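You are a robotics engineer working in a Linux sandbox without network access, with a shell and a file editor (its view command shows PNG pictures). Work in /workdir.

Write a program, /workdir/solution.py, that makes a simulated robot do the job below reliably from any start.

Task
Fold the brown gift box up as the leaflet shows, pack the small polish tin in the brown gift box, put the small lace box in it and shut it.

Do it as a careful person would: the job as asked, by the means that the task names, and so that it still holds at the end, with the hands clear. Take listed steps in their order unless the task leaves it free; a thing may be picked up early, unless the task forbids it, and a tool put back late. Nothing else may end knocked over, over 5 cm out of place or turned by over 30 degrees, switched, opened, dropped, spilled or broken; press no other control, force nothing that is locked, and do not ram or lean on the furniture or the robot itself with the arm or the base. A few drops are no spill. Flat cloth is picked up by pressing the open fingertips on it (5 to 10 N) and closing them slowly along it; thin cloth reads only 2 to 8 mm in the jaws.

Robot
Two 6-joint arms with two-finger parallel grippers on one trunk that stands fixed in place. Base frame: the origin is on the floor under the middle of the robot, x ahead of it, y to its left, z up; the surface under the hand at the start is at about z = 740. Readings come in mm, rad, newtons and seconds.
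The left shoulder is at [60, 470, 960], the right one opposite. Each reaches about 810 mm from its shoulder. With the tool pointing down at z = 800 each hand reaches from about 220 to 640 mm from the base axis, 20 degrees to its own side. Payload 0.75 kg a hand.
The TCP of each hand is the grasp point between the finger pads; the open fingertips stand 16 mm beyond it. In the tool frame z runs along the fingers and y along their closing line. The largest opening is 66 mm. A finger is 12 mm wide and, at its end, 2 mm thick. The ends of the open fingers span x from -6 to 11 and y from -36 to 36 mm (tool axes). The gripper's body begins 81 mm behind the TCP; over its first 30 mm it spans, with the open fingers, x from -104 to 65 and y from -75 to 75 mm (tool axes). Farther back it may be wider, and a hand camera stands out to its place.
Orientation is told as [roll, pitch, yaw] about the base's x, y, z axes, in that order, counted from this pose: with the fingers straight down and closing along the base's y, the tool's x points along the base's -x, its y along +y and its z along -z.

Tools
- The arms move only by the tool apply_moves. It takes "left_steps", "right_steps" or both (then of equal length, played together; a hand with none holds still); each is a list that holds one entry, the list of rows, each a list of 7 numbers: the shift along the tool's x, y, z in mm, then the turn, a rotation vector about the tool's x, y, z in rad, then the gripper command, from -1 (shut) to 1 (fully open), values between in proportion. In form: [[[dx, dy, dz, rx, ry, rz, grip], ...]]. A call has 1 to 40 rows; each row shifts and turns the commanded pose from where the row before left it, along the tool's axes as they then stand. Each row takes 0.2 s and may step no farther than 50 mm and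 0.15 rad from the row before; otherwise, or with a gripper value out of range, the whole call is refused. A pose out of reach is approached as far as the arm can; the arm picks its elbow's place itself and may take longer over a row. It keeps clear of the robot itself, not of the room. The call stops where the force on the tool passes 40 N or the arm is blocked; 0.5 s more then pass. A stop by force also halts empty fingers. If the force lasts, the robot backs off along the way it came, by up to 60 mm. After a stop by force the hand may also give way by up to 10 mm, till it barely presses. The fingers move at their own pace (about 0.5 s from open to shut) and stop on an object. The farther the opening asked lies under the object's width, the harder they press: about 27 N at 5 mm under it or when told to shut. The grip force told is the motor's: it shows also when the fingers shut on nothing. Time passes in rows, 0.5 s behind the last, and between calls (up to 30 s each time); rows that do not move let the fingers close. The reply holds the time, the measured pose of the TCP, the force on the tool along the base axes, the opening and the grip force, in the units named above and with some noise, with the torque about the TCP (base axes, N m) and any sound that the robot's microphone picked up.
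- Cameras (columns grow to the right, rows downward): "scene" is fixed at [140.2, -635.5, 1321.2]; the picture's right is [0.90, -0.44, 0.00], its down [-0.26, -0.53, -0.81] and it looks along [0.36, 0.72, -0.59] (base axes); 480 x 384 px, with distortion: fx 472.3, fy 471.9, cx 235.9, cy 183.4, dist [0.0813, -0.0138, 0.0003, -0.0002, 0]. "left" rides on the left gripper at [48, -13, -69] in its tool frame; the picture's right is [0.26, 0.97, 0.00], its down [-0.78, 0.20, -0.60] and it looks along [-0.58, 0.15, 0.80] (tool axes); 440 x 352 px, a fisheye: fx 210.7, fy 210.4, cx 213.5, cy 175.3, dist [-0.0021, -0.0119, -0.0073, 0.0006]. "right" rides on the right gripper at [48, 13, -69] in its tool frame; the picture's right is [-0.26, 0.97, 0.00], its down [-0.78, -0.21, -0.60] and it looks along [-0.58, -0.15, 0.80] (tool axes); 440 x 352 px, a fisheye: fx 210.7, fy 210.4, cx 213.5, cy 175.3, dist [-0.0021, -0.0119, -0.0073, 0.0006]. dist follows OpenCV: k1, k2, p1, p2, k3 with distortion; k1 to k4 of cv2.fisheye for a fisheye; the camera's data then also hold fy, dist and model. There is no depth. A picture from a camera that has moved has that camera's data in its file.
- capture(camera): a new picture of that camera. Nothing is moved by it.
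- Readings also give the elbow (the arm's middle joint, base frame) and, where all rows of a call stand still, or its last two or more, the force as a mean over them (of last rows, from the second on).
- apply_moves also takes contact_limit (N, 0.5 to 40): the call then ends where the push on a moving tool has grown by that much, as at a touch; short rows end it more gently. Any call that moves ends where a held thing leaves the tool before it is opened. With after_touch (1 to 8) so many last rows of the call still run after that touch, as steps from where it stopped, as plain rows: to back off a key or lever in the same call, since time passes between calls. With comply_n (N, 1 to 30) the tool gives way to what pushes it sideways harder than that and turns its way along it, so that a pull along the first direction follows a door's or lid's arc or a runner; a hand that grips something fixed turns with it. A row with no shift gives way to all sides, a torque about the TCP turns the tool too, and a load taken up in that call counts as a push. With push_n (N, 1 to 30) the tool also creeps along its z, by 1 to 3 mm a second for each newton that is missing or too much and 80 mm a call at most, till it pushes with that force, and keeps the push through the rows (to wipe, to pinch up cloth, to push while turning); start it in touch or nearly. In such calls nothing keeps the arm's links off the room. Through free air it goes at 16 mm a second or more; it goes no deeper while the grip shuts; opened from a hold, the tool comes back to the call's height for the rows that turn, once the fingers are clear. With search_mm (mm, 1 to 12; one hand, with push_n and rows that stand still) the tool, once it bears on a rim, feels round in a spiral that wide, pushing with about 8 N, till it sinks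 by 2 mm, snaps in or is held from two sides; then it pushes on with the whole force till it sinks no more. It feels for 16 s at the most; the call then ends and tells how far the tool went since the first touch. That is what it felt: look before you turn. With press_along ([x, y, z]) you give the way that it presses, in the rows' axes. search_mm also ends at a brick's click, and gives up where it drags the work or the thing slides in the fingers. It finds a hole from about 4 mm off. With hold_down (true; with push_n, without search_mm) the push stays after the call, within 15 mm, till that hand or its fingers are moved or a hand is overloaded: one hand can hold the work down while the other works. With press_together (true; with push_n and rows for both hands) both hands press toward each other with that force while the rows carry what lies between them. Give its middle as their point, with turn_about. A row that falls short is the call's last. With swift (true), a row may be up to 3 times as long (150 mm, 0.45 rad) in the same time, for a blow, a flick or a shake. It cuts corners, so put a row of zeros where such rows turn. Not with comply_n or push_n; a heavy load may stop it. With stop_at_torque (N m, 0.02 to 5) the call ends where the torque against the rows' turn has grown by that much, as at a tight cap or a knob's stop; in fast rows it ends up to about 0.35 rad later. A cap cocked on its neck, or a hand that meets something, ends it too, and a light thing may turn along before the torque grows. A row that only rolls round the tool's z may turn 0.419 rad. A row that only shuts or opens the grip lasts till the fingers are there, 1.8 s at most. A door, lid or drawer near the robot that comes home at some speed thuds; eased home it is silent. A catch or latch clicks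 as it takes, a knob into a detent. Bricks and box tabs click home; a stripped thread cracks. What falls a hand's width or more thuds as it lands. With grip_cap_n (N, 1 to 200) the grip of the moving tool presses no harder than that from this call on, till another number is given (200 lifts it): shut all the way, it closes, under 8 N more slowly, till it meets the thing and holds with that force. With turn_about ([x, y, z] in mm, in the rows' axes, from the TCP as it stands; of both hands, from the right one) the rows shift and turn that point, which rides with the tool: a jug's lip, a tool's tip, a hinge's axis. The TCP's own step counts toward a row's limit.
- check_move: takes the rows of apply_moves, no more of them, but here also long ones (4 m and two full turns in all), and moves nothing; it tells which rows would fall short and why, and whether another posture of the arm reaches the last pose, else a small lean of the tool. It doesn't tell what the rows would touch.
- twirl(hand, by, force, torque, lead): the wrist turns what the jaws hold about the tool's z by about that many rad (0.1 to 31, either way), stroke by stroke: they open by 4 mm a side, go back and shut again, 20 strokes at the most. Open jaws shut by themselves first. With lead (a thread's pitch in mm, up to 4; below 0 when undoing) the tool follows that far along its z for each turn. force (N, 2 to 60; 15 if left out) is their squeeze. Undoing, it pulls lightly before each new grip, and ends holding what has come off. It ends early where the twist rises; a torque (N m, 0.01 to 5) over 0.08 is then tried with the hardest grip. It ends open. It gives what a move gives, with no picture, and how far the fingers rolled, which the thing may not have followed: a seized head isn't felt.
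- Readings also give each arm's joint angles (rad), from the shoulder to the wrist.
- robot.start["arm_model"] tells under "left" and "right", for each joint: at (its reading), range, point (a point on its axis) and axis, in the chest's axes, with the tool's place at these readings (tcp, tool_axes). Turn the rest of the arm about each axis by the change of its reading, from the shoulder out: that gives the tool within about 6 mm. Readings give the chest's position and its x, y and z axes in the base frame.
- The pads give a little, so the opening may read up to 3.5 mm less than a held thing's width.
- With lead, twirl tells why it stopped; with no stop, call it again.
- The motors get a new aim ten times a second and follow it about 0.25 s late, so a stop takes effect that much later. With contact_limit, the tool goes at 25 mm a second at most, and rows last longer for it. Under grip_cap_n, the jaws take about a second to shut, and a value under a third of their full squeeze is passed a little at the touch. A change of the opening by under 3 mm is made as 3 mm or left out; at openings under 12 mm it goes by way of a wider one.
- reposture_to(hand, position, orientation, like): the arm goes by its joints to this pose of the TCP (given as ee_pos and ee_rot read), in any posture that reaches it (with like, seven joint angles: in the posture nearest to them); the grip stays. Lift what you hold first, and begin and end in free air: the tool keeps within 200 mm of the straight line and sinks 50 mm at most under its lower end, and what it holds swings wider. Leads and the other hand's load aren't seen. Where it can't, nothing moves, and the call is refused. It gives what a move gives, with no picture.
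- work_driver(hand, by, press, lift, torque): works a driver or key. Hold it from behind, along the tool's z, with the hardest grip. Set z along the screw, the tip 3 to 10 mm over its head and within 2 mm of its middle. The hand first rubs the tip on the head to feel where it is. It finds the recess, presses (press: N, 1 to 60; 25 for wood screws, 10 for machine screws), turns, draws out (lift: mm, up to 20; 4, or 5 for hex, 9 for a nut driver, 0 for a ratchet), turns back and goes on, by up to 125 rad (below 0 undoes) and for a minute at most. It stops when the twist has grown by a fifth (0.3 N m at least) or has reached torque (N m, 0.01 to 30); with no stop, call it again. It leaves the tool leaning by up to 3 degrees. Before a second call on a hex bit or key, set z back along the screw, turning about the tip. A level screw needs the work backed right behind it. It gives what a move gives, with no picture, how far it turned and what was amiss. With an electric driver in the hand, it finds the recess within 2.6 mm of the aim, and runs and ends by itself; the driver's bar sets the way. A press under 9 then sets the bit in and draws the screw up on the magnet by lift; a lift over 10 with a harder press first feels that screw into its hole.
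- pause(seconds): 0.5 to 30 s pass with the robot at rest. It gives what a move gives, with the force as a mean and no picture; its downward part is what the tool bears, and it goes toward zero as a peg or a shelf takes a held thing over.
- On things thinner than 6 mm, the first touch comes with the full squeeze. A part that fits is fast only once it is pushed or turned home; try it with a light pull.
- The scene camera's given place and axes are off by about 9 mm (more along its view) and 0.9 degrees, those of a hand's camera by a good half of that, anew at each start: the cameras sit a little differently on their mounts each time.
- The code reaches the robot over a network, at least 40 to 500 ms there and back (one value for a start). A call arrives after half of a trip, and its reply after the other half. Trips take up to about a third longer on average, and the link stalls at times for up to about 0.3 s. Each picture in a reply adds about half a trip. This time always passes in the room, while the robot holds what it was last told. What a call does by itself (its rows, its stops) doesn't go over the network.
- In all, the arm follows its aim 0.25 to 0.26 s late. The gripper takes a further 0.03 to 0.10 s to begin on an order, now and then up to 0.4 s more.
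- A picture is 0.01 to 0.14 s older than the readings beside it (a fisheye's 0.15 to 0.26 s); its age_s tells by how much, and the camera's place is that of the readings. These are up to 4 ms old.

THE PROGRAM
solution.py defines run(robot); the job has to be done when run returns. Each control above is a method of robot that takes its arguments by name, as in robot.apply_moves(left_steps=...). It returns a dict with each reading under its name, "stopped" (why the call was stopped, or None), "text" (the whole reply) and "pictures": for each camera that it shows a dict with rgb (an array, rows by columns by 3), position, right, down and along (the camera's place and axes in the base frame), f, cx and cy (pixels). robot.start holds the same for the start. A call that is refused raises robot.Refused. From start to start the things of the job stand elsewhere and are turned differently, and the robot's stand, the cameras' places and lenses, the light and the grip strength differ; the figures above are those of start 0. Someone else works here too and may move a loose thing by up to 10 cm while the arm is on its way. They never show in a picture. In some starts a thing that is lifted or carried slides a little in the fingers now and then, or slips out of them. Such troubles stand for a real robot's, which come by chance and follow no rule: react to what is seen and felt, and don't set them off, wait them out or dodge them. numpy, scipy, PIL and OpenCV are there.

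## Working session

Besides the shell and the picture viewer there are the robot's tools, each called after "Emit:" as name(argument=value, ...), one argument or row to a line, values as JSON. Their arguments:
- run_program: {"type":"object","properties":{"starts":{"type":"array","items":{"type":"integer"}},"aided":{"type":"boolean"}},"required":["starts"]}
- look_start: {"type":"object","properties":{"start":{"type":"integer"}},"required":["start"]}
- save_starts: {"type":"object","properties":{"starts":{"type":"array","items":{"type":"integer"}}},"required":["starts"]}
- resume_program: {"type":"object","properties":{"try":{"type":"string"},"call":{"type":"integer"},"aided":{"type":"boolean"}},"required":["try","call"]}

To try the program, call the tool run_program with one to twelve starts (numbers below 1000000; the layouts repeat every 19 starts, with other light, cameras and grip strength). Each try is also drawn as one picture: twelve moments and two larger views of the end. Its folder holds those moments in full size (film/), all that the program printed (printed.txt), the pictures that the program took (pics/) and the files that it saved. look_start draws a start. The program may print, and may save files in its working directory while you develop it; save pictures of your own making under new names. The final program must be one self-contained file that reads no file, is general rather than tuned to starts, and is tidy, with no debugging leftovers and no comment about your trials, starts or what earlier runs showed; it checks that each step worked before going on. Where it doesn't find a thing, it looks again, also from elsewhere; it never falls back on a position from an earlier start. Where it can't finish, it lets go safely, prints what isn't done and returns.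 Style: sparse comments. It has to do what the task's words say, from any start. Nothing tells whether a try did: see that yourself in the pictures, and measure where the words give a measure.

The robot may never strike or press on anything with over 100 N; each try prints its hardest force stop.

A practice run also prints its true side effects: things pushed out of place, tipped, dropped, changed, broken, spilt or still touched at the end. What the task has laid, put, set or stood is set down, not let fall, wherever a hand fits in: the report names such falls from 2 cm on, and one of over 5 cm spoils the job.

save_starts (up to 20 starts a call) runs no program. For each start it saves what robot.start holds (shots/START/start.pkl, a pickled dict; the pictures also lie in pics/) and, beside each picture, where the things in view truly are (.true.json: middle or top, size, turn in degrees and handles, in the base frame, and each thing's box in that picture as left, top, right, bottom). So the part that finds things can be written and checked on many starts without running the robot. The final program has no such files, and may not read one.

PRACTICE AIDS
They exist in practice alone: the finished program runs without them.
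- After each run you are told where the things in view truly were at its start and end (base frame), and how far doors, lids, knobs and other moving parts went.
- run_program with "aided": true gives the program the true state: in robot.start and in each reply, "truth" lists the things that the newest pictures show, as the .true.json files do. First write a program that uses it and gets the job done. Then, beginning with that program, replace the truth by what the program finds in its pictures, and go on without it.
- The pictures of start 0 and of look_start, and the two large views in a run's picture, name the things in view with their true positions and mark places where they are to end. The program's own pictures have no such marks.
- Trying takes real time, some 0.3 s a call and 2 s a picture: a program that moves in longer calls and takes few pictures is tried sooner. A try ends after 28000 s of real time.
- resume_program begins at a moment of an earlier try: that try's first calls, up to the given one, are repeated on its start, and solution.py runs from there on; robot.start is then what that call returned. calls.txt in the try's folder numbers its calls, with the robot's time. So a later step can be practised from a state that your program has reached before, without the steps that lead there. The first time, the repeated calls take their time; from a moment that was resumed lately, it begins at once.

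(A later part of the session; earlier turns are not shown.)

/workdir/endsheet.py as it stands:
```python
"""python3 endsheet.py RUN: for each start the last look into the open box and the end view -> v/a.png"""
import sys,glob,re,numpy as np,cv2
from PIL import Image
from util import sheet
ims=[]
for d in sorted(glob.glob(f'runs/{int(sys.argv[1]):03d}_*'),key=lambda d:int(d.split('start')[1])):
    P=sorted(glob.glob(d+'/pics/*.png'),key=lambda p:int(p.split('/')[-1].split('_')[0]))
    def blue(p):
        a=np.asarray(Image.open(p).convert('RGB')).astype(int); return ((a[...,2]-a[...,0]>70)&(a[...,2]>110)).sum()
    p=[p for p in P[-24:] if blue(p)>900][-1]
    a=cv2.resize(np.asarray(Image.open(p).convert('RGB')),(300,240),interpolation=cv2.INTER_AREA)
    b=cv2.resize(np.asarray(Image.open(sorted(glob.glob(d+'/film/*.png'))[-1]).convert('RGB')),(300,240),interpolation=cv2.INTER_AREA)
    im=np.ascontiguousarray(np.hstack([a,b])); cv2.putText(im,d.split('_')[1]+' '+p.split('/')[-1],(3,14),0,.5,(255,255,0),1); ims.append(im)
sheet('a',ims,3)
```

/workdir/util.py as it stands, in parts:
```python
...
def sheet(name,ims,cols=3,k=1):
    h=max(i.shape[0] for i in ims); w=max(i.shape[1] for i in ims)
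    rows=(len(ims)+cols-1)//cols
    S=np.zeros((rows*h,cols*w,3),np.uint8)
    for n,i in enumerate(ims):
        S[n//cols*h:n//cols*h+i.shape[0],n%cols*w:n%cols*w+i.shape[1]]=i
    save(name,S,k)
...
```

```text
truly, at the start (base frame, mm): brown gift box middle [468.0, 44.0, 741.0], turned 164.0 degrees; small polish tin middle [379.0, 289.0, 749.0], turned -85.0 degrees; brown gift box inside top [468.0, 43.0, 743.0], turned 164.0 degrees; small lace box middle [497.0, 310.0, 749.0], turned -95.0 degrees; brown gift box right back ear middle [337.0, -11.0, 741.0], turned to 0.0 degrees (shut 90.0, open 0.0); brown gift box right side middle [362.0, 76.0, 741.0], turned to 0.0 degrees (shut 90.0, open 0.0); brown gift box back wall middle [443.0, -43.0, 741.0], turned to -0.0 degrees (shut 90.0, open 0.0); brown gift box right lid wing middle [322.0, -99.0, 741.0], turned to 0.0 degrees (shut 90.0, open 0.0); brown gift box lid middle [418.0, -125.0, 741.0], turned to -0.0 degrees (shut 90.0, open 0.0); brown gift box right front ear middle [388.0, 164.0, 741.0], turned to -0.0 degrees (shut 90.0, open 0.0); shoe cream jar middle [378.0, 455.0, 766.0], turned -85.0 degrees; brown gift box front wall middle [494.0, 132.0, 741.0], turned to -0.0 degrees (shut 90.0, open 0.0); shoe cream jar middle [463.0, 455.0, 766.0], turned -100.0 degrees; brown gift box lid flap middle [396.0, -202.0, 741.0], turned to 0.0 degrees (shut 90.0, open 0.0); brown gift box left back ear middle [549.0, -73.0, 741.0], turned to 0.0 degrees (shut 90.0, open 0.0); brown gift box wall top middle [502.0, 158.0, 741.0], turned to -0.0 degrees (shut 90.0, open 0.0)
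truly, at the end (base frame, mm): brown gift box right lid wing middle [355.0, 136.0, 771.0], turned to 97.5 degrees (shut 90.0, open 0.0); brown gift box right side middle [351.0, 143.0, 766.0], turned to 90.9 degrees (shut 90.0, open 0.0); brown gift box wall top middle [457.0, 160.0, 790.0], turned to 90.1 degrees (shut 90.0, open 0.0); brown gift box lid middle [424.0, 97.0, 789.0], turned to 93.1 degrees (shut 90.0, open 0.0); brown gift box back wall middle [396.0, 43.0, 766.0], turned to 87.4 degrees (shut 90.0, open 0.0); brown gift box inner wall middle [455.0, 156.0, 766.0], turned to 89.1 degrees (shut 90.0, open 0.0); brown gift box front wall middle [458.0, 163.0, 766.0], turned to 89.4 degrees (shut 90.0, open 0.0); brown gift box left side middle [505.0, 63.0, 766.0], turned to 89.4 degrees (shut 90.0, open 0.0); shoe cream jar middle [378.0, 455.0, 766.0], turned -85.0 degrees; shoe cream jar middle [463.0, 455.0, 766.0], turned -100.0 degrees; shoe cream jar middle [548.0, 455.0, 766.0], turned -70.0 degrees; foot rest middle [403.0, 540.0, 753.0], turned 0.0 degrees; leaflet middle [736.0, 1.0, 873.0], turned -91.0 degrees
truly, parts that move: brown gift box right back ear turns from 90 (shut) to 0 (open) degrees: 0 at the start, -72.2 to 155 on the way, 89.5 at the end; brown gift box right side turns from 90 (shut) to 0 (open) degrees: 0 at the start, 0 to 158.8 on the way, 90.9 at the end; brown gift box back wall turns from 90 (shut) to 0 (open) degrees: -0 at the start, -1.8 to 90.6 on the way, 87.4 at the end; brown gift box right lid wing turns from 90 (shut) to 0 (open) degrees: 0 at the start, 0 to 164.4 on the way, 97.5 at the end; brown gift box lid turns from 90 (shut) to 0 (open) degrees: -0 at the start, -1.1 to 93.1 on the way, 93.1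 at the end; brown gift box right front ear turns from 90 (shut) to 0 (open) degrees: -0 at the start, -72.3 to 156.5 on the way, 89.6 at the end; brown gift box front wall turns from 90 (shut) to 0 (open) degrees: -0 at the start, -0.4 to 90.6 on the way, 89.4 at the end; brown gift box lid flap turns from 90 (shut) to 0 (open) degrees: 0 at the start, -0.1 to 122.6 on the way, 86.6 at the end
The box is folded, packed and shut.

start 206: the program ran to its end; ended at 2092 s after 587 calls; force stops 0; side effects: none; picture: runs/079_start206/film.png
truly, at the start (base frame, mm): brown gift box middle [446.0, -213.0, 741.0], turned 123.0 degrees; small polish tin middle [449.0, 9.0, 749.0], turned -134.0 degrees; brown gift box inside top [445.0, -214.0, 743.0], turned 123.0 degrees; small lace box middle [533.0, 60.0, 749.0], turned -125.0 degrees; brown gift box back wall middle [371.0, -263.0, 741.0], turned to -0.0 degrees (shut 90.0, open 0.0); brown gift box right front ear middle [463.0, -70.0, 741.0], turned to -0.0 degrees (shut 90.0, open 0.0); brown gift box right side middle [386.0, -120.0, 741.0], turned to 0.0 degrees (shut 90.0, open 0.0); brown gift box right back ear middle [310.0, -170.0, 741.0], turned to 0.0 degrees (shut 90.0, open 0.0); brown gift box lid middle [299.0, -309.0, 741.0], turned to -0.0 degrees (shut 90.0, open 0.0); brown gift box left back ear middle [432.0, -355.0, 741.0], turned to 0.0 degrees (shut 90.0, open 0.0); brown gift box left side middle [507.0, -305.0, 741.0], turned to 0.0 degrees (shut 90.0, open 0.0); brown gift box front wall middle [522.0, -163.0, 741.0], turned to -0.0 degrees (shut 90.0, open 0.0); brown gift box right lid wing middle [242.0, -228.0, 741.0], turned to 0.0 degrees (shut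 90.0, open 0.0); brown gift box left lid wing middle [352.0, -395.0, 741.0], turned to 0.0 degrees (shut 90.0, open 0.0); brown gift box wall top middle [545.0, -148.0, 741.0], turned to -0.0 degrees (shut 90.0, open 0.0); brown gift box left front ear middle [584.0, -254.0, 741.0], turned to -0.0 degrees (shut 90.0, open 0.0)
truly, at the end (base frame, mm): brown gift box right lid wing middle [398.0, 43.0, 772.0], turned to 98.4 degrees (shut 90.0, open 0.0); brown gift box right side middle [393.0, 50.0, 766.0], turned to 89.2 degrees (shut 90.0, open 0.0); brown gift box wall top middle [499.0, 69.0, 790.0], turned to 85.0 degrees (shut 90.0, open 0.0); brown gift box lid middle [468.0, 6.0, 789.0], turned to 92.7 degrees (shut 90.0, open 0.0); brown gift box back wall middle [442.0, -49.0, 766.0], turned to 87.4 degrees (shut 90.0, open 0.0); brown gift box lid flap middle [495.0, 62.0, 770.0], turned to 86.9 degrees (shut 90.0, open 0.0); brown gift box inner wall middle [497.0, 66.0, 766.0], turned to 94.1 degrees (shut 90.0, open 0.0); brown gift box front wall middle [500.0, 72.0, 766.0], turned to 89.4 degrees (shut 90.0, open 0.0); brown gift box left side middle [549.0, -26.0, 766.0], turned to 90.2 degrees (shut 90.0, open 0.0); shoe cream jar middle [660.0, 125.0, 766.0], turned -130.0 degrees; leaflet middle [646.0, -382.0, 873.0], turned -130.0 degrees; shoe cream jar middle [720.0, 65.0, 766.0], turned -145.0 degrees
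truly, parts that move: brown gift box back wall turns from 90 (shut) to 0 (open) degrees: -0 at the start, -3.4 to 90.6 on the way, 87.4 at the end; brown gift box right front ear turns from 90 (shut) to 0 (open) degrees: -0 at the start, -44.1 to 153.5 on the way, 89.6 at the end; brown gift box right side turns from 90 (shut) to 0 (open) degrees: 0 at the start, 0 to 150.5 on the way, 89.2 at the end; brown gift box right back ear turns from 90 (shut) to 0 (open) degrees: 0 at the start, -44.1 to 154.5 on the way, 89.4 at the end; brown gift box lid turns from 90 (shut) to 0 (open) degrees: -0 at the start, -0.4 to 92.7 on the way, 92.7 at the end; brown gift box left back ear turns from 90 (shut) to 0 (open) degrees: 0 at the start, -67.8 to 153.7 on the way, 89.4 at the end; brown gift box left side turns from 90 (shut) to 0 (open) degrees: 0 at the start, 0 to 157.5 on the way, 90.2 at the end; brown gift box front wall turns from 90 (shut) to 0 (open) degrees: -0 at the start, -0 to 90.4 on the way, 89.4 at the end
carry: the tin is not where it was
The box is folded, packed and shut.

start 207: the program ran to its end; ended at 1529 s after 455 calls; force stops 1, the hardest at 40 N; side effects: none; picture: runs/079_start207/film.png
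truly, at the start (base frame, mm): brown gift box middle [373.0, 41.0, 741.0], turned 172.0 degrees; small polish tin middle [352.0, 292.0, 749.0], turned -102.0 degrees; brown gift box inside top [372.0, 39.0, 743.0], turned 172.0 degrees; small lace box middle [564.0, 259.0, 749.0], turned -104.0 degrees; brown gift box back wall middle [360.0, -49.0, 741.0], turned to -0.0 degrees (shut 90.0, open 0.0); brown gift box right back ear middle [251.0, -33.0, 741.0], turned to 0.0 degrees (shut 90.0, open 0.0); brown gift box lid middle [348.0, -134.0, 741.0], turned to -0.0 degrees (shut 90.0, open 0.0); brown gift box right side middle [263.0, 56.0, 741.0], turned to -0.0 degrees (shut 90.0, open 0.0); brown gift box left back ear middle [469.0, -64.0, 741.0], turned to 0.0 degrees (shut 90.0, open 0.0); brown gift box left side middle [482.0, 25.0, 741.0], turned to -0.0 degrees (shut 90.0, open 0.0); brown gift box right lid wing middle [249.0, -123.0, 741.0], turned to 0.0 degrees (shut 90.0, open 0.0); brown gift box front wall middle [385.0, 131.0, 741.0], turned to -0.0 degrees (shut 90.0, open 0.0); brown gift box left lid wing middle [446.0, -151.0, 741.0], turned to 0.0 degrees (shut 90.0, open 0.0); brown gift box wall top middle [389.0, 158.0, 741.0], turned to -0.0 degrees (shut 90.0, open 0.0); brown gift box right front ear middle [276.0, 148.0, 741.0], turned to -0.0 degrees (shut 90.0, open 0.0); brown gift box lid flap middle [337.0, -214.0, 741.0], turned to 0.0 degrees (shut 90.0, open 0.0)
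truly, at the end (base frame, mm): brown gift box right lid wing middle [338.0, 102.0, 772.0], turned to 98.5 degrees (shut 90.0, open 0.0); brown gift box right side middle [335.0, 109.0, 766.0], turned to 91.3 degrees (shut 90.0, open 0.0); brown gift box back wall middle [368.0, 5.0, 766.0], turned to 87.4 degrees (shut 90.0, open 0.0); brown gift box lid middle [402.0, 55.0, 790.0], turned to 92.4 degrees (shut 90.0, open 0.0); brown gift box wall top middle [442.0, 114.0, 790.0], turned to 86.7 degrees (shut 90.0, open 0.0); brown gift box inner wall middle [440.0, 110.0, 766.0], turned to 92.5 degrees (shut 90.0, open 0.0); brown gift box front wall middle [444.0, 116.0, 766.0], turned to 89.4 degrees (shut 90.0, open 0.0); brown gift box left side middle [478.0, 12.0, 766.0], turned to 89.1 degrees (shut 90.0, open 0.0); shoe cream jar middle [378.0, 455.0, 766.0], turned -85.0 degrees; shoe cream jar middle [463.0, 455.0, 766.0], turned -100.0 degrees; shoe cream jar middle [548.0, 455.0, 766.0], turned -70.0 degrees; foot rest middle [403.0, 540.0, 753.0], turned 0.0 degrees
truly, parts that move: brown gift box back wall turns from 90 (shut) to 0 (open) degrees: -0 at the start, -1.8 to 90.6 on the way, 87.4 at the end; brown gift box right back ear turns from 90 (shut) to 0 (open) degrees: 0 at the start, -69 to 154.4 on the way, 89.5 at the end; brown gift box lid turns from 90 (shut) to 0 (open) degrees: -0 at the start, -0.2 to 92.4 on the way, 92.4 at the end; brown gift box right side turns from 90 (shut) to 0 (open) degrees: -0 at the start, -0 to 157.8 on the way, 91.3 at the end; brown gift box left back ear turns from 90 (shut) to 0 (open) degrees: 0 at the start, -27.9 to 153.8 on the way, 89.4 at the end; brown gift box left side turns from 90 (shut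) to 0 (open) degrees: -0 at the start, -0 to 146.6 on the way, 89.1 at the end; brown gift box right lid wing turns from 90 (shut) to 0 (open) degrees: 0 at the start, 0 to 165.1 on the way, 98.5 at the end; brown gift box front wall turns from 90 (shut) to 0 (open) degrees: -0 at the start, -0.1 to 90.5 on the way, 89.4 at the end
lift_lid: stopped in row 6 (right hand): the force on the tool passed its limit at 40 N (the readings are from after the stop); the commanded pose is now the measured one
The box is folded, packed and shut.

start 208: the program ran to its end; ended at 1505 s after 459 calls; force stops 0; side effects: none; picture: runs/079_start208/film.png
truly, at the start (base frame, mm): brown gift box middle [473.0, 57.0, 741.0], turned -172.0 degrees; small polish tin middle [339.0, 291.0, 749.0], turned -99.0 degrees; brown gift box inside top [473.0, 56.0, 743.0], turned -172.0 degrees; small lace box middle [448.0, 306.0, 749.0], turned -81.0 degrees; shoe cream jar middle [378.0, 455.0, 766.0], turned -85.0 degrees; shoe cream jar middle [463.0, 455.0, 766.0], turned -100.0 degrees; shoe cream jar middle [548.0, 455.0, 766.0], turned -70.0 degrees; foot rest middle [403.0, 540.0, 753.0], turned 0.0 degrees; brown gift box right back ear middle [375.0, -47.0, 741.0], turned to 0.0 degrees (shut 90.0, open 0.0); brown gift box right side middle [363.0, 43.0, 741.0], turned to 0.0 degrees (shut 90.0, open 0.0); brown gift box right lid wing middle [397.0, -134.0, 741.0], turned to 0.0 degrees (shut 90.0, open 0.0); thumb nut middle [528.0, 540.0, 747.0], turned 0.0 degrees; brown gift box inner wall middle [453.0, 201.0, 741.0], turned to -0.0 degrees (shut 90.0, open 0.0); brown gift box right front ear middle [351.0, 134.0, 741.0], turned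 to -0.0 degrees (shut 90.0, open 0.0); brown gift box wall top middle [457.0, 174.0, 741.0], turned to -0.0 degrees (shut 90.0, open 0.0); brown gift box back wall middle [485.0, -33.0, 741.0], turned to -0.0 degrees (shut 90.0, open 0.0)
truly, at the end (base frame, mm): brown gift box right lid wing middle [337.0, 108.0, 772.0], turned to 102.7 degrees (shut 90.0, open 0.0); brown gift box right side middle [333.0, 116.0, 766.0], turned to 90.6 degrees (shut 90.0, open 0.0); brown gift box lid middle [399.0, 60.0, 790.0], turned to 92.3 degrees (shut 90.0, open 0.0); brown gift box wall top middle [440.0, 117.0, 790.0], turned to 87.6 degrees (shut 90.0, open 0.0); brown gift box back wall middle [363.0, 10.0, 766.0], turned to 87.4 degrees (shut 90.0, open 0.0); brown gift box inner wall middle [438.0, 114.0, 766.0], turned to 91.6 degrees (shut 90.0, open 0.0); brown gift box front wall middle [442.0, 120.0, 766.0], turned to 89.4 degrees (shut 90.0, open 0.0); brown gift box left lid wing middle [465.0, 16.0, 772.0], turned to 98.4 degrees (shut 90.0, open 0.0); brown gift box left side middle [473.0, 15.0, 766.0], turned to 89.1 degrees (shut 90.0, open 0.0); shoe cream jar middle [378.0, 455.0, 766.0], turned -85.0 degrees; shoe cream jar middle [463.0, 455.0, 766.0], turned -100.0 degrees; shoe cream jar middle [548.0, 455.0, 766.0], turned -70.0 degrees; foot rest middle [403.0, 540.0, 753.0], turned 0.0 degrees
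truly, parts that move: brown gift box right back ear turns from 90 (shut) to 0 (open) degrees: 0 at the start, -76.1 to 155.3 on the way, 89.4 at the end; brown gift box right side turns from 90 (shut) to 0 (open) degrees: 0 at the start, 0 to 160 on the way, 90.6 at the end; brown gift box right lid wing turns from 90 (shut) to 0 (open) degrees: 0 at the start, 0 to 172 on the way, 102.7 at the end; brown gift box inner wall turns from 90 (shut) to 0 (open) degrees: -0 at the start, -0 to 110.9 on the way, 91.6 at the end; brown gift box right front ear turns from 90 (shut) to 0 (open) degrees: -0 at the start, -76.1 to 154.8 on the way, 89.6 at the end; brown gift box wall top turns from 90 (shut) to 0 (open) degrees: -0 at the start, -0 to 97.4 on the way, 87.6 at the end; brown gift box back wall turns from 90 (shut) to 0 (open) degrees: -0 at the start, -1.8 to 90.6 on the way, 87.4 at the end; brown gift box front wall turns from 90 (shut) to 0 (open) degrees: -0 at the start, -0 to 90.5 on the way, 89.4 at the end
The box is folded, packed and shut.

start 209: the program ran to its end; ended at 1478 s after 438 calls; force stops 0; side effects: none; picture: runs/079_start209/film.png
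truly, at the start (base frame, mm): brown gift box middle [395.0, 29.0, 741.0], turned 175.0 degrees; small polish tin middle [316.0, 283.0, 749.0], turned -86.0 degrees; brown gift box inside top [395.0, 28.0, 743.0], turned 175.0 degrees; small lace box middle [538.0, 285.0, 749.0], turned -131.0 degrees; shoe cream jar middle [378.0, 455.0, 766.0], turned -85.0 degrees; shoe cream jar middle [463.0, 455.0, 766.0], turned -100.0 degrees; brown gift box right back ear middle [277.0, -50.0, 741.0], turned to 0.0 degrees (shut 90.0, open 0.0); brown gift box right side middle [285.0, 40.0, 741.0], turned to 0.0 degrees (shut 90.0, open 0.0); brown gift box back wall middle [387.0, -61.0, 741.0], turned to -0.0 degrees (shut 90.0, open 0.0); brown gift box inner wall middle [408.0, 174.0, 741.0], turned to -0.0 degrees (shut 90.0, open 0.0); brown gift box right lid wing middle [279.0, -140.0, 741.0], turned to 0.0 degrees (shut 90.0, open 0.0); brown gift box wall top middle [406.0, 147.0, 741.0], turned to -0.0 degrees (shut 90.0, open 0.0); brown gift box right front ear middle [293.0, 132.0, 741.0], turned to -0.0 degrees (shut 90.0, open 0.0); brown gift box lid middle [379.0, -146.0, 741.0], turned to -0.0 degrees (shut 90.0, open 0.0); foot rest middle [403.0, 540.0, 753.0], turned 0.0 degrees; brown gift box front wall middle [403.0, 120.0, 741.0], turned to -0.0 degrees (shut 90.0, open 0.0)
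truly, at the end (base frame, mm): brown gift box right lid wing middle [346.0, 109.0, 771.0], turned to 100.5 degrees (shut 90.0, open 0.0); brown gift box right side middle [343.0, 118.0, 766.0], turned to 90.1 degrees (shut 90.0, open 0.0); brown gift box lid middle [409.0, 61.0, 788.0], turned to 93.4 degrees (shut 90.0, open 0.0); brown gift box back wall middle [373.0, 12.0, 766.0], turned to 87.5 degrees (shut 90.0, open 0.0); brown gift box wall top middle [450.0, 119.0, 790.0], turned to 87.7 degrees (shut 90.0, open 0.0); brown gift box lid flap middle [445.0, 112.0, 768.0], turned to 86.3 degrees (shut 90.0, open 0.0); brown gift box inner wall middle [448.0, 116.0, 766.0], turned to 91.4 degrees (shut 90.0, open 0.0); brown gift box front wall middle [452.0, 122.0, 766.0], turned to 89.4 degrees (shut 90.0, open 0.0); brown gift box left side middle [483.0, 17.0, 766.0], turned to 91.0 degrees (shut 90.0, open 0.0); shoe cream jar middle [378.0, 455.0, 766.0], turned -85.0 degrees; shoe cream jar middle [463.0, 455.0, 766.0], turned -100.0 degrees; shoe cream jar middle [548.0, 455.0, 766.0], turned -70.0 degrees
truly, parts that move: brown gift box right back ear turns from 90 (shut) to 0 (open) degrees: 0 at the start, -75 to 155.6 on the way, 89.4 at the end; brown gift box right side turns from 90 (shut) to 0 (open) degrees: 0 at the start, 0 to 159.7 on the way, 90.1 at the end; brown gift box back wall turns from 90 (shut) to 0 (open) degrees: -0 at the start, -2.1 to 90.6 on the way, 87.5 at the end; brown gift box inner wall turns from 90 (shut) to 0 (open) degrees: -0 at the start, -0 to 111.5 on the way, 91.4 at the end; brown gift box right lid wing turns from 90 (shut) to 0 (open) degrees: 0 at the start, 0 to 168.8 on the way, 100.5 at the end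; brown gift box wall top turns from 90 (shut) to 0 (open) degrees: -0 at the start, -0 to 97.8 on the way, 87.7 at the end; brown gift box right front ear turns from 90 (shut) to 0 (open) degrees: -0 at the start, -75 to 156.2 on the way, 89.6 at the end; brown gift box lid turns from 90 (shut) to 0 (open) degrees: -0 at the start, -0.6 to 93.4 on the way, 93.4 at the end
The box is folded, packed and shut.

start 210: the program ran to its end; ended at 1454 s after 432 calls; force stops 0; side effects: none; picture: runs/079_start210/film.png
truly, at the start (base frame, mm): brown gift box middle [440.0, -14.0, 741.0], turned -165.0 degrees; small polish tin middle [387.0, 274.0, 749.0], turned -74.0 degrees; brown gift box inside top [441.0, -15.0, 743.0], turned -165.0 degrees; small lace box middle [590.0, 243.0, 749.0], turned -89.0 degrees; brown gift box right side middle [333.0, -43.0, 741.0], turned to 0.0 degrees (shut 90.0, open 0.0); brown gift box right back ear middle [358.0, -130.0, 741.0], turned to 0.0 degrees (shut 90.0, open 0.0); brown gift box right front ear middle [309.0, 46.0, 741.0], turned to -0.0 degrees (shut 90.0, open 0.0); brown gift box back wall middle [464.0, -101.0, 741.0], turned to -0.0 degrees (shut 90.0, open 0.0); brown gift box front wall middle [416.0, 74.0, 741.0], turned to -0.0 degrees (shut 90.0, open 0.0); brown gift box inner wall middle [401.0, 126.0, 741.0], turned to 0.0 degrees (shut 90.0, open 0.0); brown gift box wall top middle [409.0, 100.0, 741.0], turned to -0.0 degrees (shut 90.0, open 0.0); brown gift box right lid wing middle [392.0, -213.0, 741.0], turned to 0.0 degrees (shut 90.0, open 0.0); brown gift box lid middle [487.0, -183.0, 741.0], turned to -0.0 degrees (shut 90.0, open 0.0); shoe cream jar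 middle [428.0, 405.0, 766.0], turned -85.0 degrees; brown gift box left side middle [547.0, 16.0, 741.0], turned to 0.0 degrees (shut 90.0, open 0.0); brown gift box left front ear middle [522.0, 105.0, 741.0], turned to -0.0 degrees (shut 90.0, open 0.0)
truly, at the end (base frame, mm): brown gift box right lid wing middle [333.0, 116.0, 770.0], turned to 99.6 degrees (shut 90.0, open 0.0); brown gift box right side middle [329.0, 124.0, 766.0], turned to 89.5 degrees (shut 90.0, open 0.0); brown gift box wall top middle [436.0, 134.0, 790.0], turned to 88.2 degrees (shut 90.0, open 0.0); brown gift box lid middle [400.0, 73.0, 787.0], turned to 94.4 degrees (shut 90.0, open 0.0); brown gift box back wall middle [369.0, 21.0, 766.0], turned to 87.6 degrees (shut 90.0, open 0.0); brown gift box lid flap middle [432.0, 127.0, 766.0], turned to 85.3 degrees (shut 90.0, open 0.0); brown gift box inner wall middle [434.0, 130.0, 766.0], turned to 91.0 degrees (shut 90.0, open 0.0); brown gift box front wall middle [438.0, 136.0, 766.0], turned to 89.4 degrees (shut 90.0, open 0.0); brown gift box left side middle [477.0, 35.0, 766.0], turned to 90.2 degrees (shut 90.0, open 0.0); shoe cream jar middle [428.0, 405.0, 766.0], turned -85.0 degrees; shoe cream jar middle [513.0, 405.0, 766.0], turned -100.0 degrees; foot rest middle [453.0, 490.0, 753.0], turned 0.0 degrees; shoe cream jar middle [598.0, 405.0, 766.0], turned -70.0 degrees
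truly, parts that move: brown gift box right side turns from 90 (shut) to 0 (open) degrees: 0 at the start, 0 to 159.7 on the way, 89.5 at the end; brown gift box right back ear turns from 90 (shut) to 0 (open) degrees: 0 at the start, -75.2 to 155.1 on the way, 89.4 at the end; brown gift box right front ear turns from 90 (shut) to 0 (open) degrees: -0 at the start, -75.2 to 155.2 on the way, 89.6 at the end; brown gift box back wall turns from 90 (shut) to 0 (open) degrees: -0 at the start, -1.8 to 90.6 on the way, 87.6 at the end; brown gift box front wall turns from 90 (shut) to 0 (open) degrees: -0 at the start, -0 to 90.4 on the way, 89.4 at the end; brown gift box inner wall turns from 90 (shut) to 0 (open) degrees: 0 at the start, 0 to 111.5 on the way, 91 at the end; brown gift box wall top turns from 90 (shut) to 0 (open) degrees: -0 at the start, -0 to 97.6 on the way, 88.2 at the end; brown gift box right lid wing turns from 90 (shut) to 0 (open) degrees: 0 at the start, 0 to 167 on the way, 99.6 at the end
The box is folded, packed and shut.

start 211: the program ran to its end; ended at 1492 s after 456 calls; force stops 0; side effects: none; picture: runs/079_start211/film.png
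truly, at the start (base frame, mm): brown gift box middle [456.0, 42.0, 741.0], turned 150.0 degrees; small polish tin middle [344.0, 313.0, 749.0], turned -52.0 degrees; brown gift box inside top [456.0, 40.0, 743.0], turned 150.0 degrees; small lace box middle [524.0, 301.0, 749.0], turned -67.0 degrees; shoe cream jar middle [463.0, 455.0, 766.0], turned -100.0 degrees; shoe cream jar middle [378.0, 455.0, 766.0], turned -85.0 degrees; shoe cream jar middle [548.0, 455.0, 766.0], turned -70.0 degrees; foot rest middle [403.0, 540.0, 753.0], turned 0.0 degrees; thumb nut middle [528.0, 540.0, 747.0], turned 0.0 degrees; brown gift box right back ear middle [315.0, 20.0, 741.0], turned to 0.0 degrees (shut 90.0, open 0.0); brown gift box back wall middle [410.0, -37.0, 741.0], turned to -0.0 degrees (shut 90.0, open 0.0); brown gift box right lid wing middle [280.0, -62.0, 741.0], turned to 0.0 degrees (shut 90.0, open 0.0); brown gift box lid middle [367.0, -110.0, 741.0], turned to -0.0 degrees (shut 90.0, open 0.0); thumb nut middle [588.0, 540.0, 747.0], turned 0.0 degrees; brown gift box right side middle [361.0, 98.0, 741.0], turned to 0.0 degrees (shut 90.0, open 0.0); brown gift box right front ear middle [408.0, 177.0, 741.0], turned to -0.0 degrees (shut 90.0, open 0.0)
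truly, at the end (base frame, mm): brown gift box right lid wing middle [337.0, 94.0, 770.0], turned to 100.7 degrees (shut 90.0, open 0.0); brown gift box right side middle [334.0, 103.0, 766.0], turned to 90.7 degrees (shut 90.0, open 0.0); brown gift box lid middle [398.0, 44.0, 788.0], turned to 93.9 degrees (shut 90.0, open 0.0); brown gift box wall top middle [441.0, 100.0, 790.0], turned to 85.6 degrees (shut 90.0, open 0.0); brown gift box back wall middle [361.0, -4.0, 766.0], turned to 87.5 degrees (shut 90.0, open 0.0); brown gift box inner wall middle [439.0, 97.0, 766.0], turned to 93.6 degrees (shut 90.0, open 0.0); brown gift box front wall middle [443.0, 103.0, 766.0], turned to 89.4 degrees (shut 90.0, open 0.0); brown gift box left lid wing middle [462.0, -2.0, 770.0], turned to 97.3 degrees (shut 90.0, open 0.0); brown gift box left side middle [470.0, -3.0, 766.0], turned to 90.9 degrees (shut 90.0, open 0.0); shoe cream jar middle [378.0, 455.0, 766.0], turned -85.0 degrees; shoe cream jar middle [463.0, 455.0, 766.0], turned -100.0 degrees; shoe cream jar middle [548.0, 455.0, 766.0], turned -70.0 degrees
truly, parts that move: brown gift box right back ear turns from 90 (shut) to 0 (open) degrees: 0 at the start, -71.9 to 155.6 on the way, 89.5 at the end; brown gift box back wall turns from 90 (shut) to 0 (open) degrees: -0 at the start, -1.9 to 90.6 on the way, 87.5 at the end; brown gift box right lid wing turns from 90 (shut) to 0 (open) degrees: 0 at the start, 0 to 169.3 on the way, 100.7 at the end; brown gift box lid turns from 90 (shut) to 0 (open) degrees: -0 at the start, -0.9 to 93.9 on the way, 93.9 at the end; brown gift box right side turns from 90 (shut) to 0 (open) degrees: 0 at the start, 0 to 158.7 on the way, 90.7 at the end;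 brown gift box right front ear turns from 90 (shut) to 0 (open) degrees: -0 at the start, -71.9 to 156 on the way, 89.6 at the end; brown gift box front wall turns from 90 (shut) to 0 (open) degrees: -0 at the start, -0 to 90.6 on the way, 89.4 at the end; brown gift box wall top turns from 90 (shut) to 0 (open) degrees: -0 at the start, -0 to 98 on the way, 85.6 at the end
The box is folded, packed and shut.

start 212: the program ran to its end; ended at 1419 s after 460 calls; force stops 0; side effects: none; picture: runs/079_start212/film.png
truly, at the start (base frame, mm): brown gift box middle [388.0, 60.0, 741.0], turned -166.0 degrees; small polish tin middle [363.0, 293.0, 749.0], turned -92.0 degrees; brown gift box inside top [389.0, 58.0, 743.0], turned -166.0 degrees; small lace box middle [485.0, 304.0, 749.0], turned -83.0 degrees; brown gift box right side middle [281.0, 34.0, 741.0], turned to 0.0 degrees (shut 90.0, open 0.0); brown gift box right back ear middle [302.0, -54.0, 741.0], turned to 0.0 degrees (shut 90.0, open 0.0); shoe cream jar middle [378.0, 455.0, 766.0], turned -85.0 degrees; shoe cream jar middle [463.0, 455.0, 766.0], turned -100.0 degrees; brown gift box right front ear middle [259.0, 124.0, 741.0], turned to -0.0 degrees (shut 90.0, open 0.0); brown gift box back wall middle [410.0, -28.0, 741.0], turned to -0.0 degrees (shut 90.0, open 0.0); brown gift box right lid wing middle [334.0, -137.0, 741.0], turned to 0.0 degrees (shut 90.0, open 0.0); brown gift box front wall middle [367.0, 148.0, 741.0], turned to -0.0 degrees (shut 90.0, open 0.0); brown gift box wall top middle [361.0, 175.0, 741.0], turned to -0.0 degrees (shut 90.0, open 0.0); brown gift box lid middle [430.0, -111.0, 741.0], turned to -0.0 degrees (shut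 90.0, open 0.0); shoe cream jar middle [548.0, 455.0, 766.0], turned -70.0 degrees; foot rest middle [403.0, 540.0, 753.0], turned 0.0 degrees
truly, at the end (base frame, mm): brown gift box inside top [426.0, 61.0, 743.0], turned 145.0 degrees; brown gift box right lid wing middle [361.0, 104.0, 770.0], turned to 102.6 degrees (shut 90.0, open 0.0); brown gift box right side middle [356.0, 113.0, 766.0], turned to 90.2 degrees (shut 90.0, open 0.0); brown gift box back wall middle [388.0, 8.0, 766.0], turned to 87.5 degrees (shut 90.0, open 0.0); brown gift box lid middle [423.0, 57.0, 788.0], turned to 94.0 degrees (shut 90.0, open 0.0); brown gift box wall top middle [464.0, 115.0, 790.0], turned to 87.7 degrees (shut 90.0, open 0.0); brown gift box inner wall middle [461.0, 111.0, 766.0], turned to 91.4 degrees (shut 90.0, open 0.0); brown gift box front wall middle [466.0, 117.0, 766.0], turned to 89.4 degrees (shut 90.0, open 0.0); brown gift box left side middle [497.0, 13.0, 766.0], turned to 90.2 degrees (shut 90.0, open 0.0); shoe cream jar middle [378.0, 455.0, 766.0], turned -85.0 degrees; shoe cream jar middle [463.0, 455.0, 766.0], turned -100.0 degrees; shoe cream jar middle [548.0, 455.0, 766.0], turned -70.0 degrees; foot rest middle [403.0, 540.0, 753.0], turned 0.0 degrees
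truly, parts that move: brown gift box right side turns from 90 (shut) to 0 (open) degrees: 0 at the start, 0 to 159.3 on the way, 90.2 at the end; brown gift box right back ear turns from 90 (shut) to 0 (open) degrees: 0 at the start, -73.7 to 155.6 on the way, 89.4 at the end; brown gift box right front ear turns from 90 (shut) to 0 (open) degrees: -0 at the start, -73.7 to 156 on the way, 89.6 at the end; brown gift box back wall turns from 90 (shut) to 0 (open) degrees: -0 at the start, -1.7 to 90.6 on the way, 87.5 at the end; brown gift box right lid wing turns from 90 (shut) to 0 (open) degrees: 0 at the start, 0 to 172 on the way, 102.6 at the end; brown gift box front wall turns from 90 (shut) to 0 (open) degrees: -0 at the start, -1.8 to 90.6 on the way, 89.4 at the end; brown gift box wall top turns from 90 (shut) to 0 (open) degrees: -0 at the start, -0 to 97.7 on the way, 87.7 at the end; brown gift box lid turns from 90 (shut) to 0 (open) degrees: -0 at the start, -0 to 94 on the way, 94 at the end
carry: the tin is not where it was
The box is folded, packed and shut.

start 213: the program ran to its end; ended at 1595 s after 477 calls; force stops 0; side effects: none; picture: runs/079_start213/film.png
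truly, at the start (base frame, mm): brown gift box middle [420.0, 23.0, 741.0], turned -155.0 degrees; small polish tin middle [380.0, 321.0, 749.0], turned -64.0 degrees; brown gift box inside top [420.0, 22.0, 743.0], turned -155.0 degrees; small lace box middle [484.0, 240.0, 749.0], turned -116.0 degrees; brown gift box right side middle [319.0, -23.0, 741.0], turned to 0.0 degrees (shut 90.0, open 0.0); brown gift box right front ear middle [281.0, 62.0, 741.0], turned to -0.0 degrees (shut 90.0, open 0.0); brown gift box right back ear middle [357.0, -105.0, 741.0], turned to 0.0 degrees (shut 90.0, open 0.0); brown gift box front wall middle [382.0, 106.0, 741.0], turned to -0.0 degrees (shut 90.0, open 0.0); brown gift box wall top middle [371.0, 131.0, 741.0], turned to -0.0 degrees (shut 90.0, open 0.0); shoe cream jar middle [378.0, 455.0, 766.0], turned -85.0 degrees; brown gift box inner wall middle [359.0, 155.0, 741.0], turned to -0.0 degrees (shut 90.0, open 0.0); brown gift box back wall middle [457.0, -59.0, 741.0], turned to -0.0 degrees (shut 90.0, open 0.0); shoe cream jar middle [463.0, 455.0, 766.0], turned -100.0 degrees; brown gift box right lid wing middle [403.0, -181.0, 741.0], turned to 0.0 degrees (shut 90.0, open 0.0); foot rest middle [403.0, 540.0, 753.0], turned 0.0 degrees; brown gift box left side middle [520.0, 69.0, 741.0], turned to 0.0 degrees (shut 90.0, open 0.0)
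truly, at the end (base frame, mm): brown gift box middle [410.0, 62.0, 741.0], turned 141.0 degrees; brown gift box right lid wing middle [347.0, 108.0, 772.0], turned to 102.7 degrees (shut 90.0, open 0.0); brown gift box right side middle [343.0, 116.0, 766.0], turned to 90.7 degrees (shut 90.0, open 0.0); brown gift box back wall middle [368.0, 10.0, 766.0], turned to 87.4 degrees (shut 90.0, open 0.0); brown gift box lid middle [406.0, 57.0, 790.0], turned to 92.5 degrees (shut 90.0, open 0.0); brown gift box wall top middle [450.0, 112.0, 790.0], turned to 87.8 degrees (shut 90.0, open 0.0); brown gift box inner wall middle [448.0, 109.0, 766.0], turned to 91.3 degrees (shut 90.0, open 0.0); brown gift box left side middle [478.0, 8.0, 766.0], turned to 89.5 degrees (shut 90.0, open 0.0); shoe cream jar middle [378.0, 455.0, 766.0], turned -85.0 degrees; shoe cream jar middle [463.0, 455.0, 766.0], turned -100.0 degrees; shoe cream jar middle [548.0, 455.0, 766.0], turned -70.0 degrees; leaflet middle [713.0, 155.0, 873.0], turned -86.0 degrees; foot rest middle [403.0, 540.0, 753.0], turned 0.0 degrees
truly, parts that move: brown gift box right side turns from 90 (shut) to 0 (open) degrees: 0 at the start, 0 to 158.4 on the way, 90.7 at the end; brown gift box right front ear turns from 90 (shut) to 0 (open) degrees: -0 at the start, -71 to 155.9 on the way, 89.6 at the end; brown gift box right back ear turns from 90 (shut) to 0 (open) degrees: 0 at the start, -70.9 to 155 on the way, 89.5 at the end; brown gift box front wall turns from 90 (shut) to 0 (open) degrees: -0 at the start, -0 to 90.6 on the way, 89.4 at the end; brown gift box wall top turns from 90 (shut) to 0 (open) degrees: -0 at the start, -0 to 97.4 on the way, 87.8 at the end; brown gift box inner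 wall turns from 90 (shut) to 0 (open) degrees: -0 at the start, -0 to 111.4 on the way, 91.3 at the end; brown gift box back wall turns from 90 (shut) to 0 (open) degrees: -0 at the start, -1.8 to 90.6 on the way, 87.4 at the end; brown gift box right lid wing turns from 90 (shut) to 0 (open) degrees: 0 at the start, 0 to 172 on the way, 102.7 at the end
The box is folded, packed and shut.
```

```bash
cd /workdir; cmp solution.py runs/079_start213/solution.py && cmp solution.py runs/078_start190/solution.py && echo "same file in both batches"; grep -nE "open\(|pickle|truth|# dev|import " solution.py; grep -H . runs/07[89]_*/printed.txt | grep -v "folded, packed and shut" | cut -c1-150; python3 endsheet.py 79
```

```text
same file in both batches
2:import contextlib
3:import itertools
4:import re
6:import cv2
7:import numpy as np
8:from scipy.spatial.transform import Rotation
runs/078_start190/printed.txt:carry: the tin is not where it was
runs/078_start192/printed.txt:carry: the tin is not where it was
runs/079_start206/printed.txt:carry: the tin is not where it was
runs/079_start207/printed.txt:lift_lid: stopped in row 6 (right hand): the force on the tool passed its limit at 40 N (the readings are from after the
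runs/079_start212/printed.txt:carry: the tin is not where it was
```

View /workdir/v/a.png

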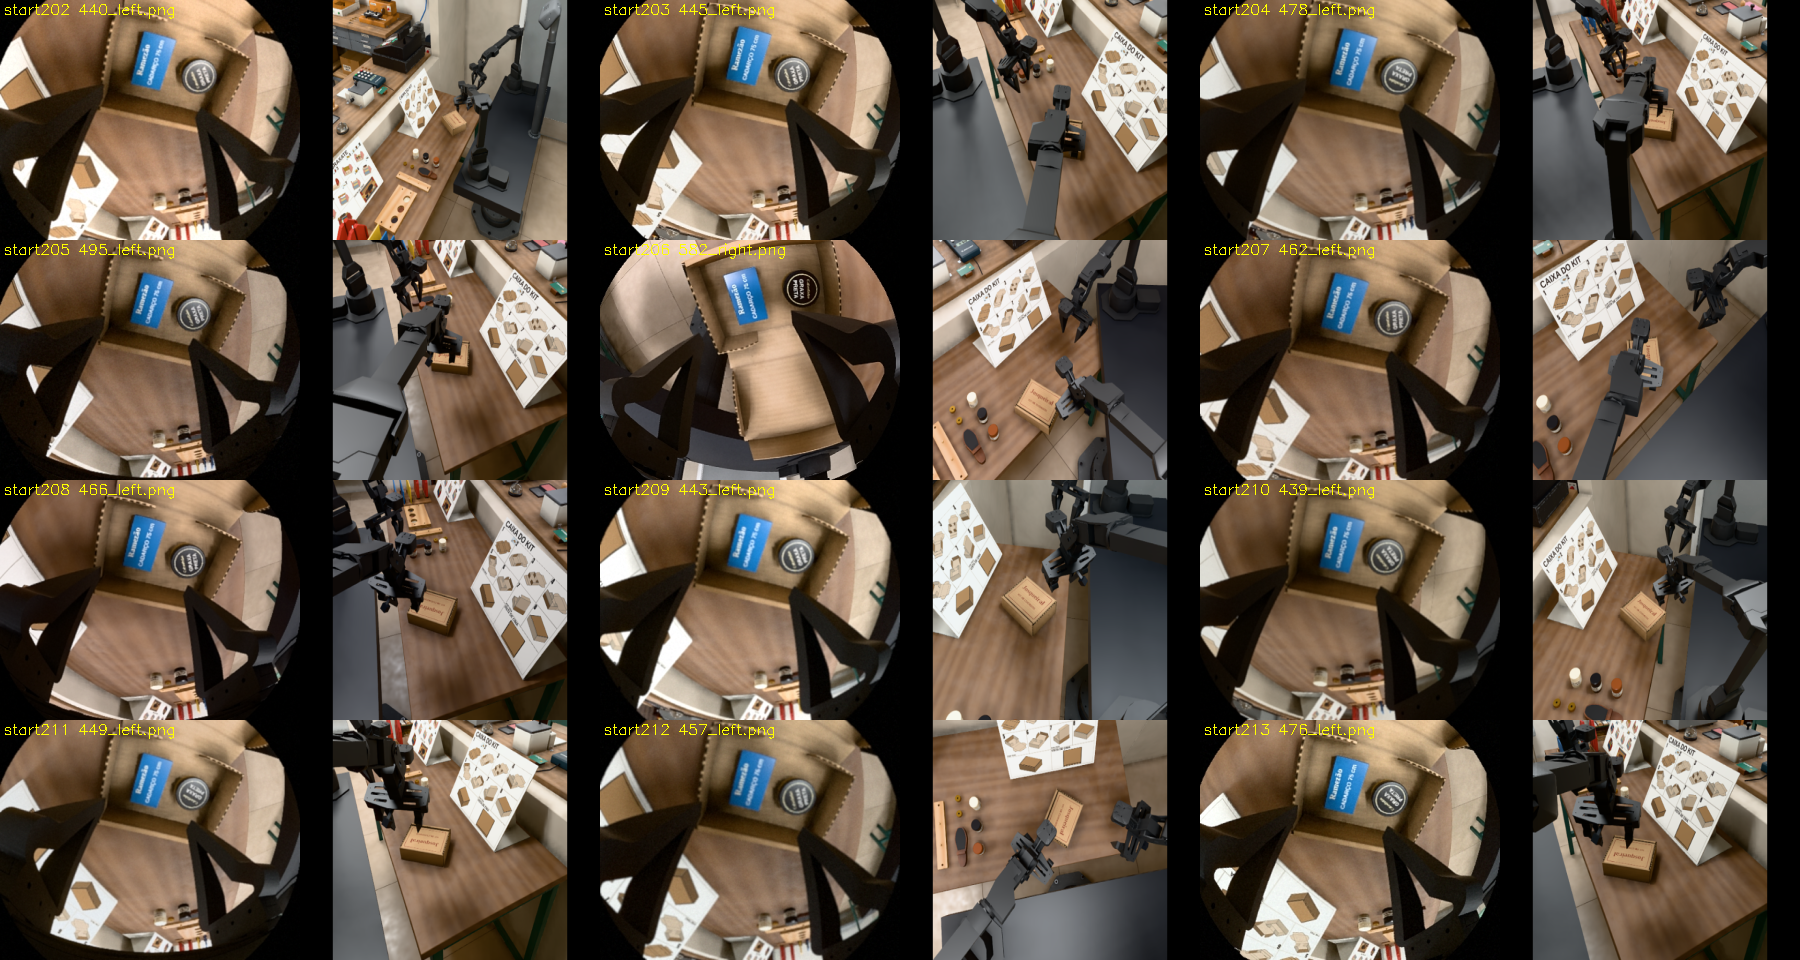

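```bash
cd /workdir && python3 - <<'E'
import glob,json,runpy,numpy as np,cv2
from PIL import Image
from util import sheet
def pics(d): return sorted(glob.glob(d+'/pics/*.png'),key=lambda p:int(p.split('/')[-1].split('_')[0]))
def num(p): return int(p.split('/')[-1].split('_')[0])
ims=[]
for d in ('078_start190','078_start192','079_start206','079_start212'):
    d='runs/'+d; C=[l.split() for l in open(d+'/calls.txt')]
    rp=[int(c[0]) for c in C if c[-1]=='reposture_to' and int(c[0])>3]
    print(d,len(C),rp)
    P=[p for p in pics(d) if num(p)<=rp[0]][-2:]+[p for p in pics(d) if num(p)>rp[0]][2:3]
    for p in P:
        im=np.array(Image.open(p).convert('RGB')); cv2.putText(im,d[-3:]+' '+p.split('/')[-1],(3,14),0,.5,(255,255,0),1); ims.append(im)
sheet('a',ims,6,.7)
ims=[]
for p in pics('runs/079_start205')[-18:]:
    im=np.array(Image.open(p).convert('RGB')); cv2.putText(im,p.split('/')[-1],(3,18),0,.7,(255,255,0),2); ims.append(im)
sheet('b',ims,6,.65)
E
```

```text
runs/078_start190 442 [349, 350]
runs/078_start192 449 [352, 353]
runs/079_start206 587 [473, 474]
runs/079_start212 460 [357, 358]
```

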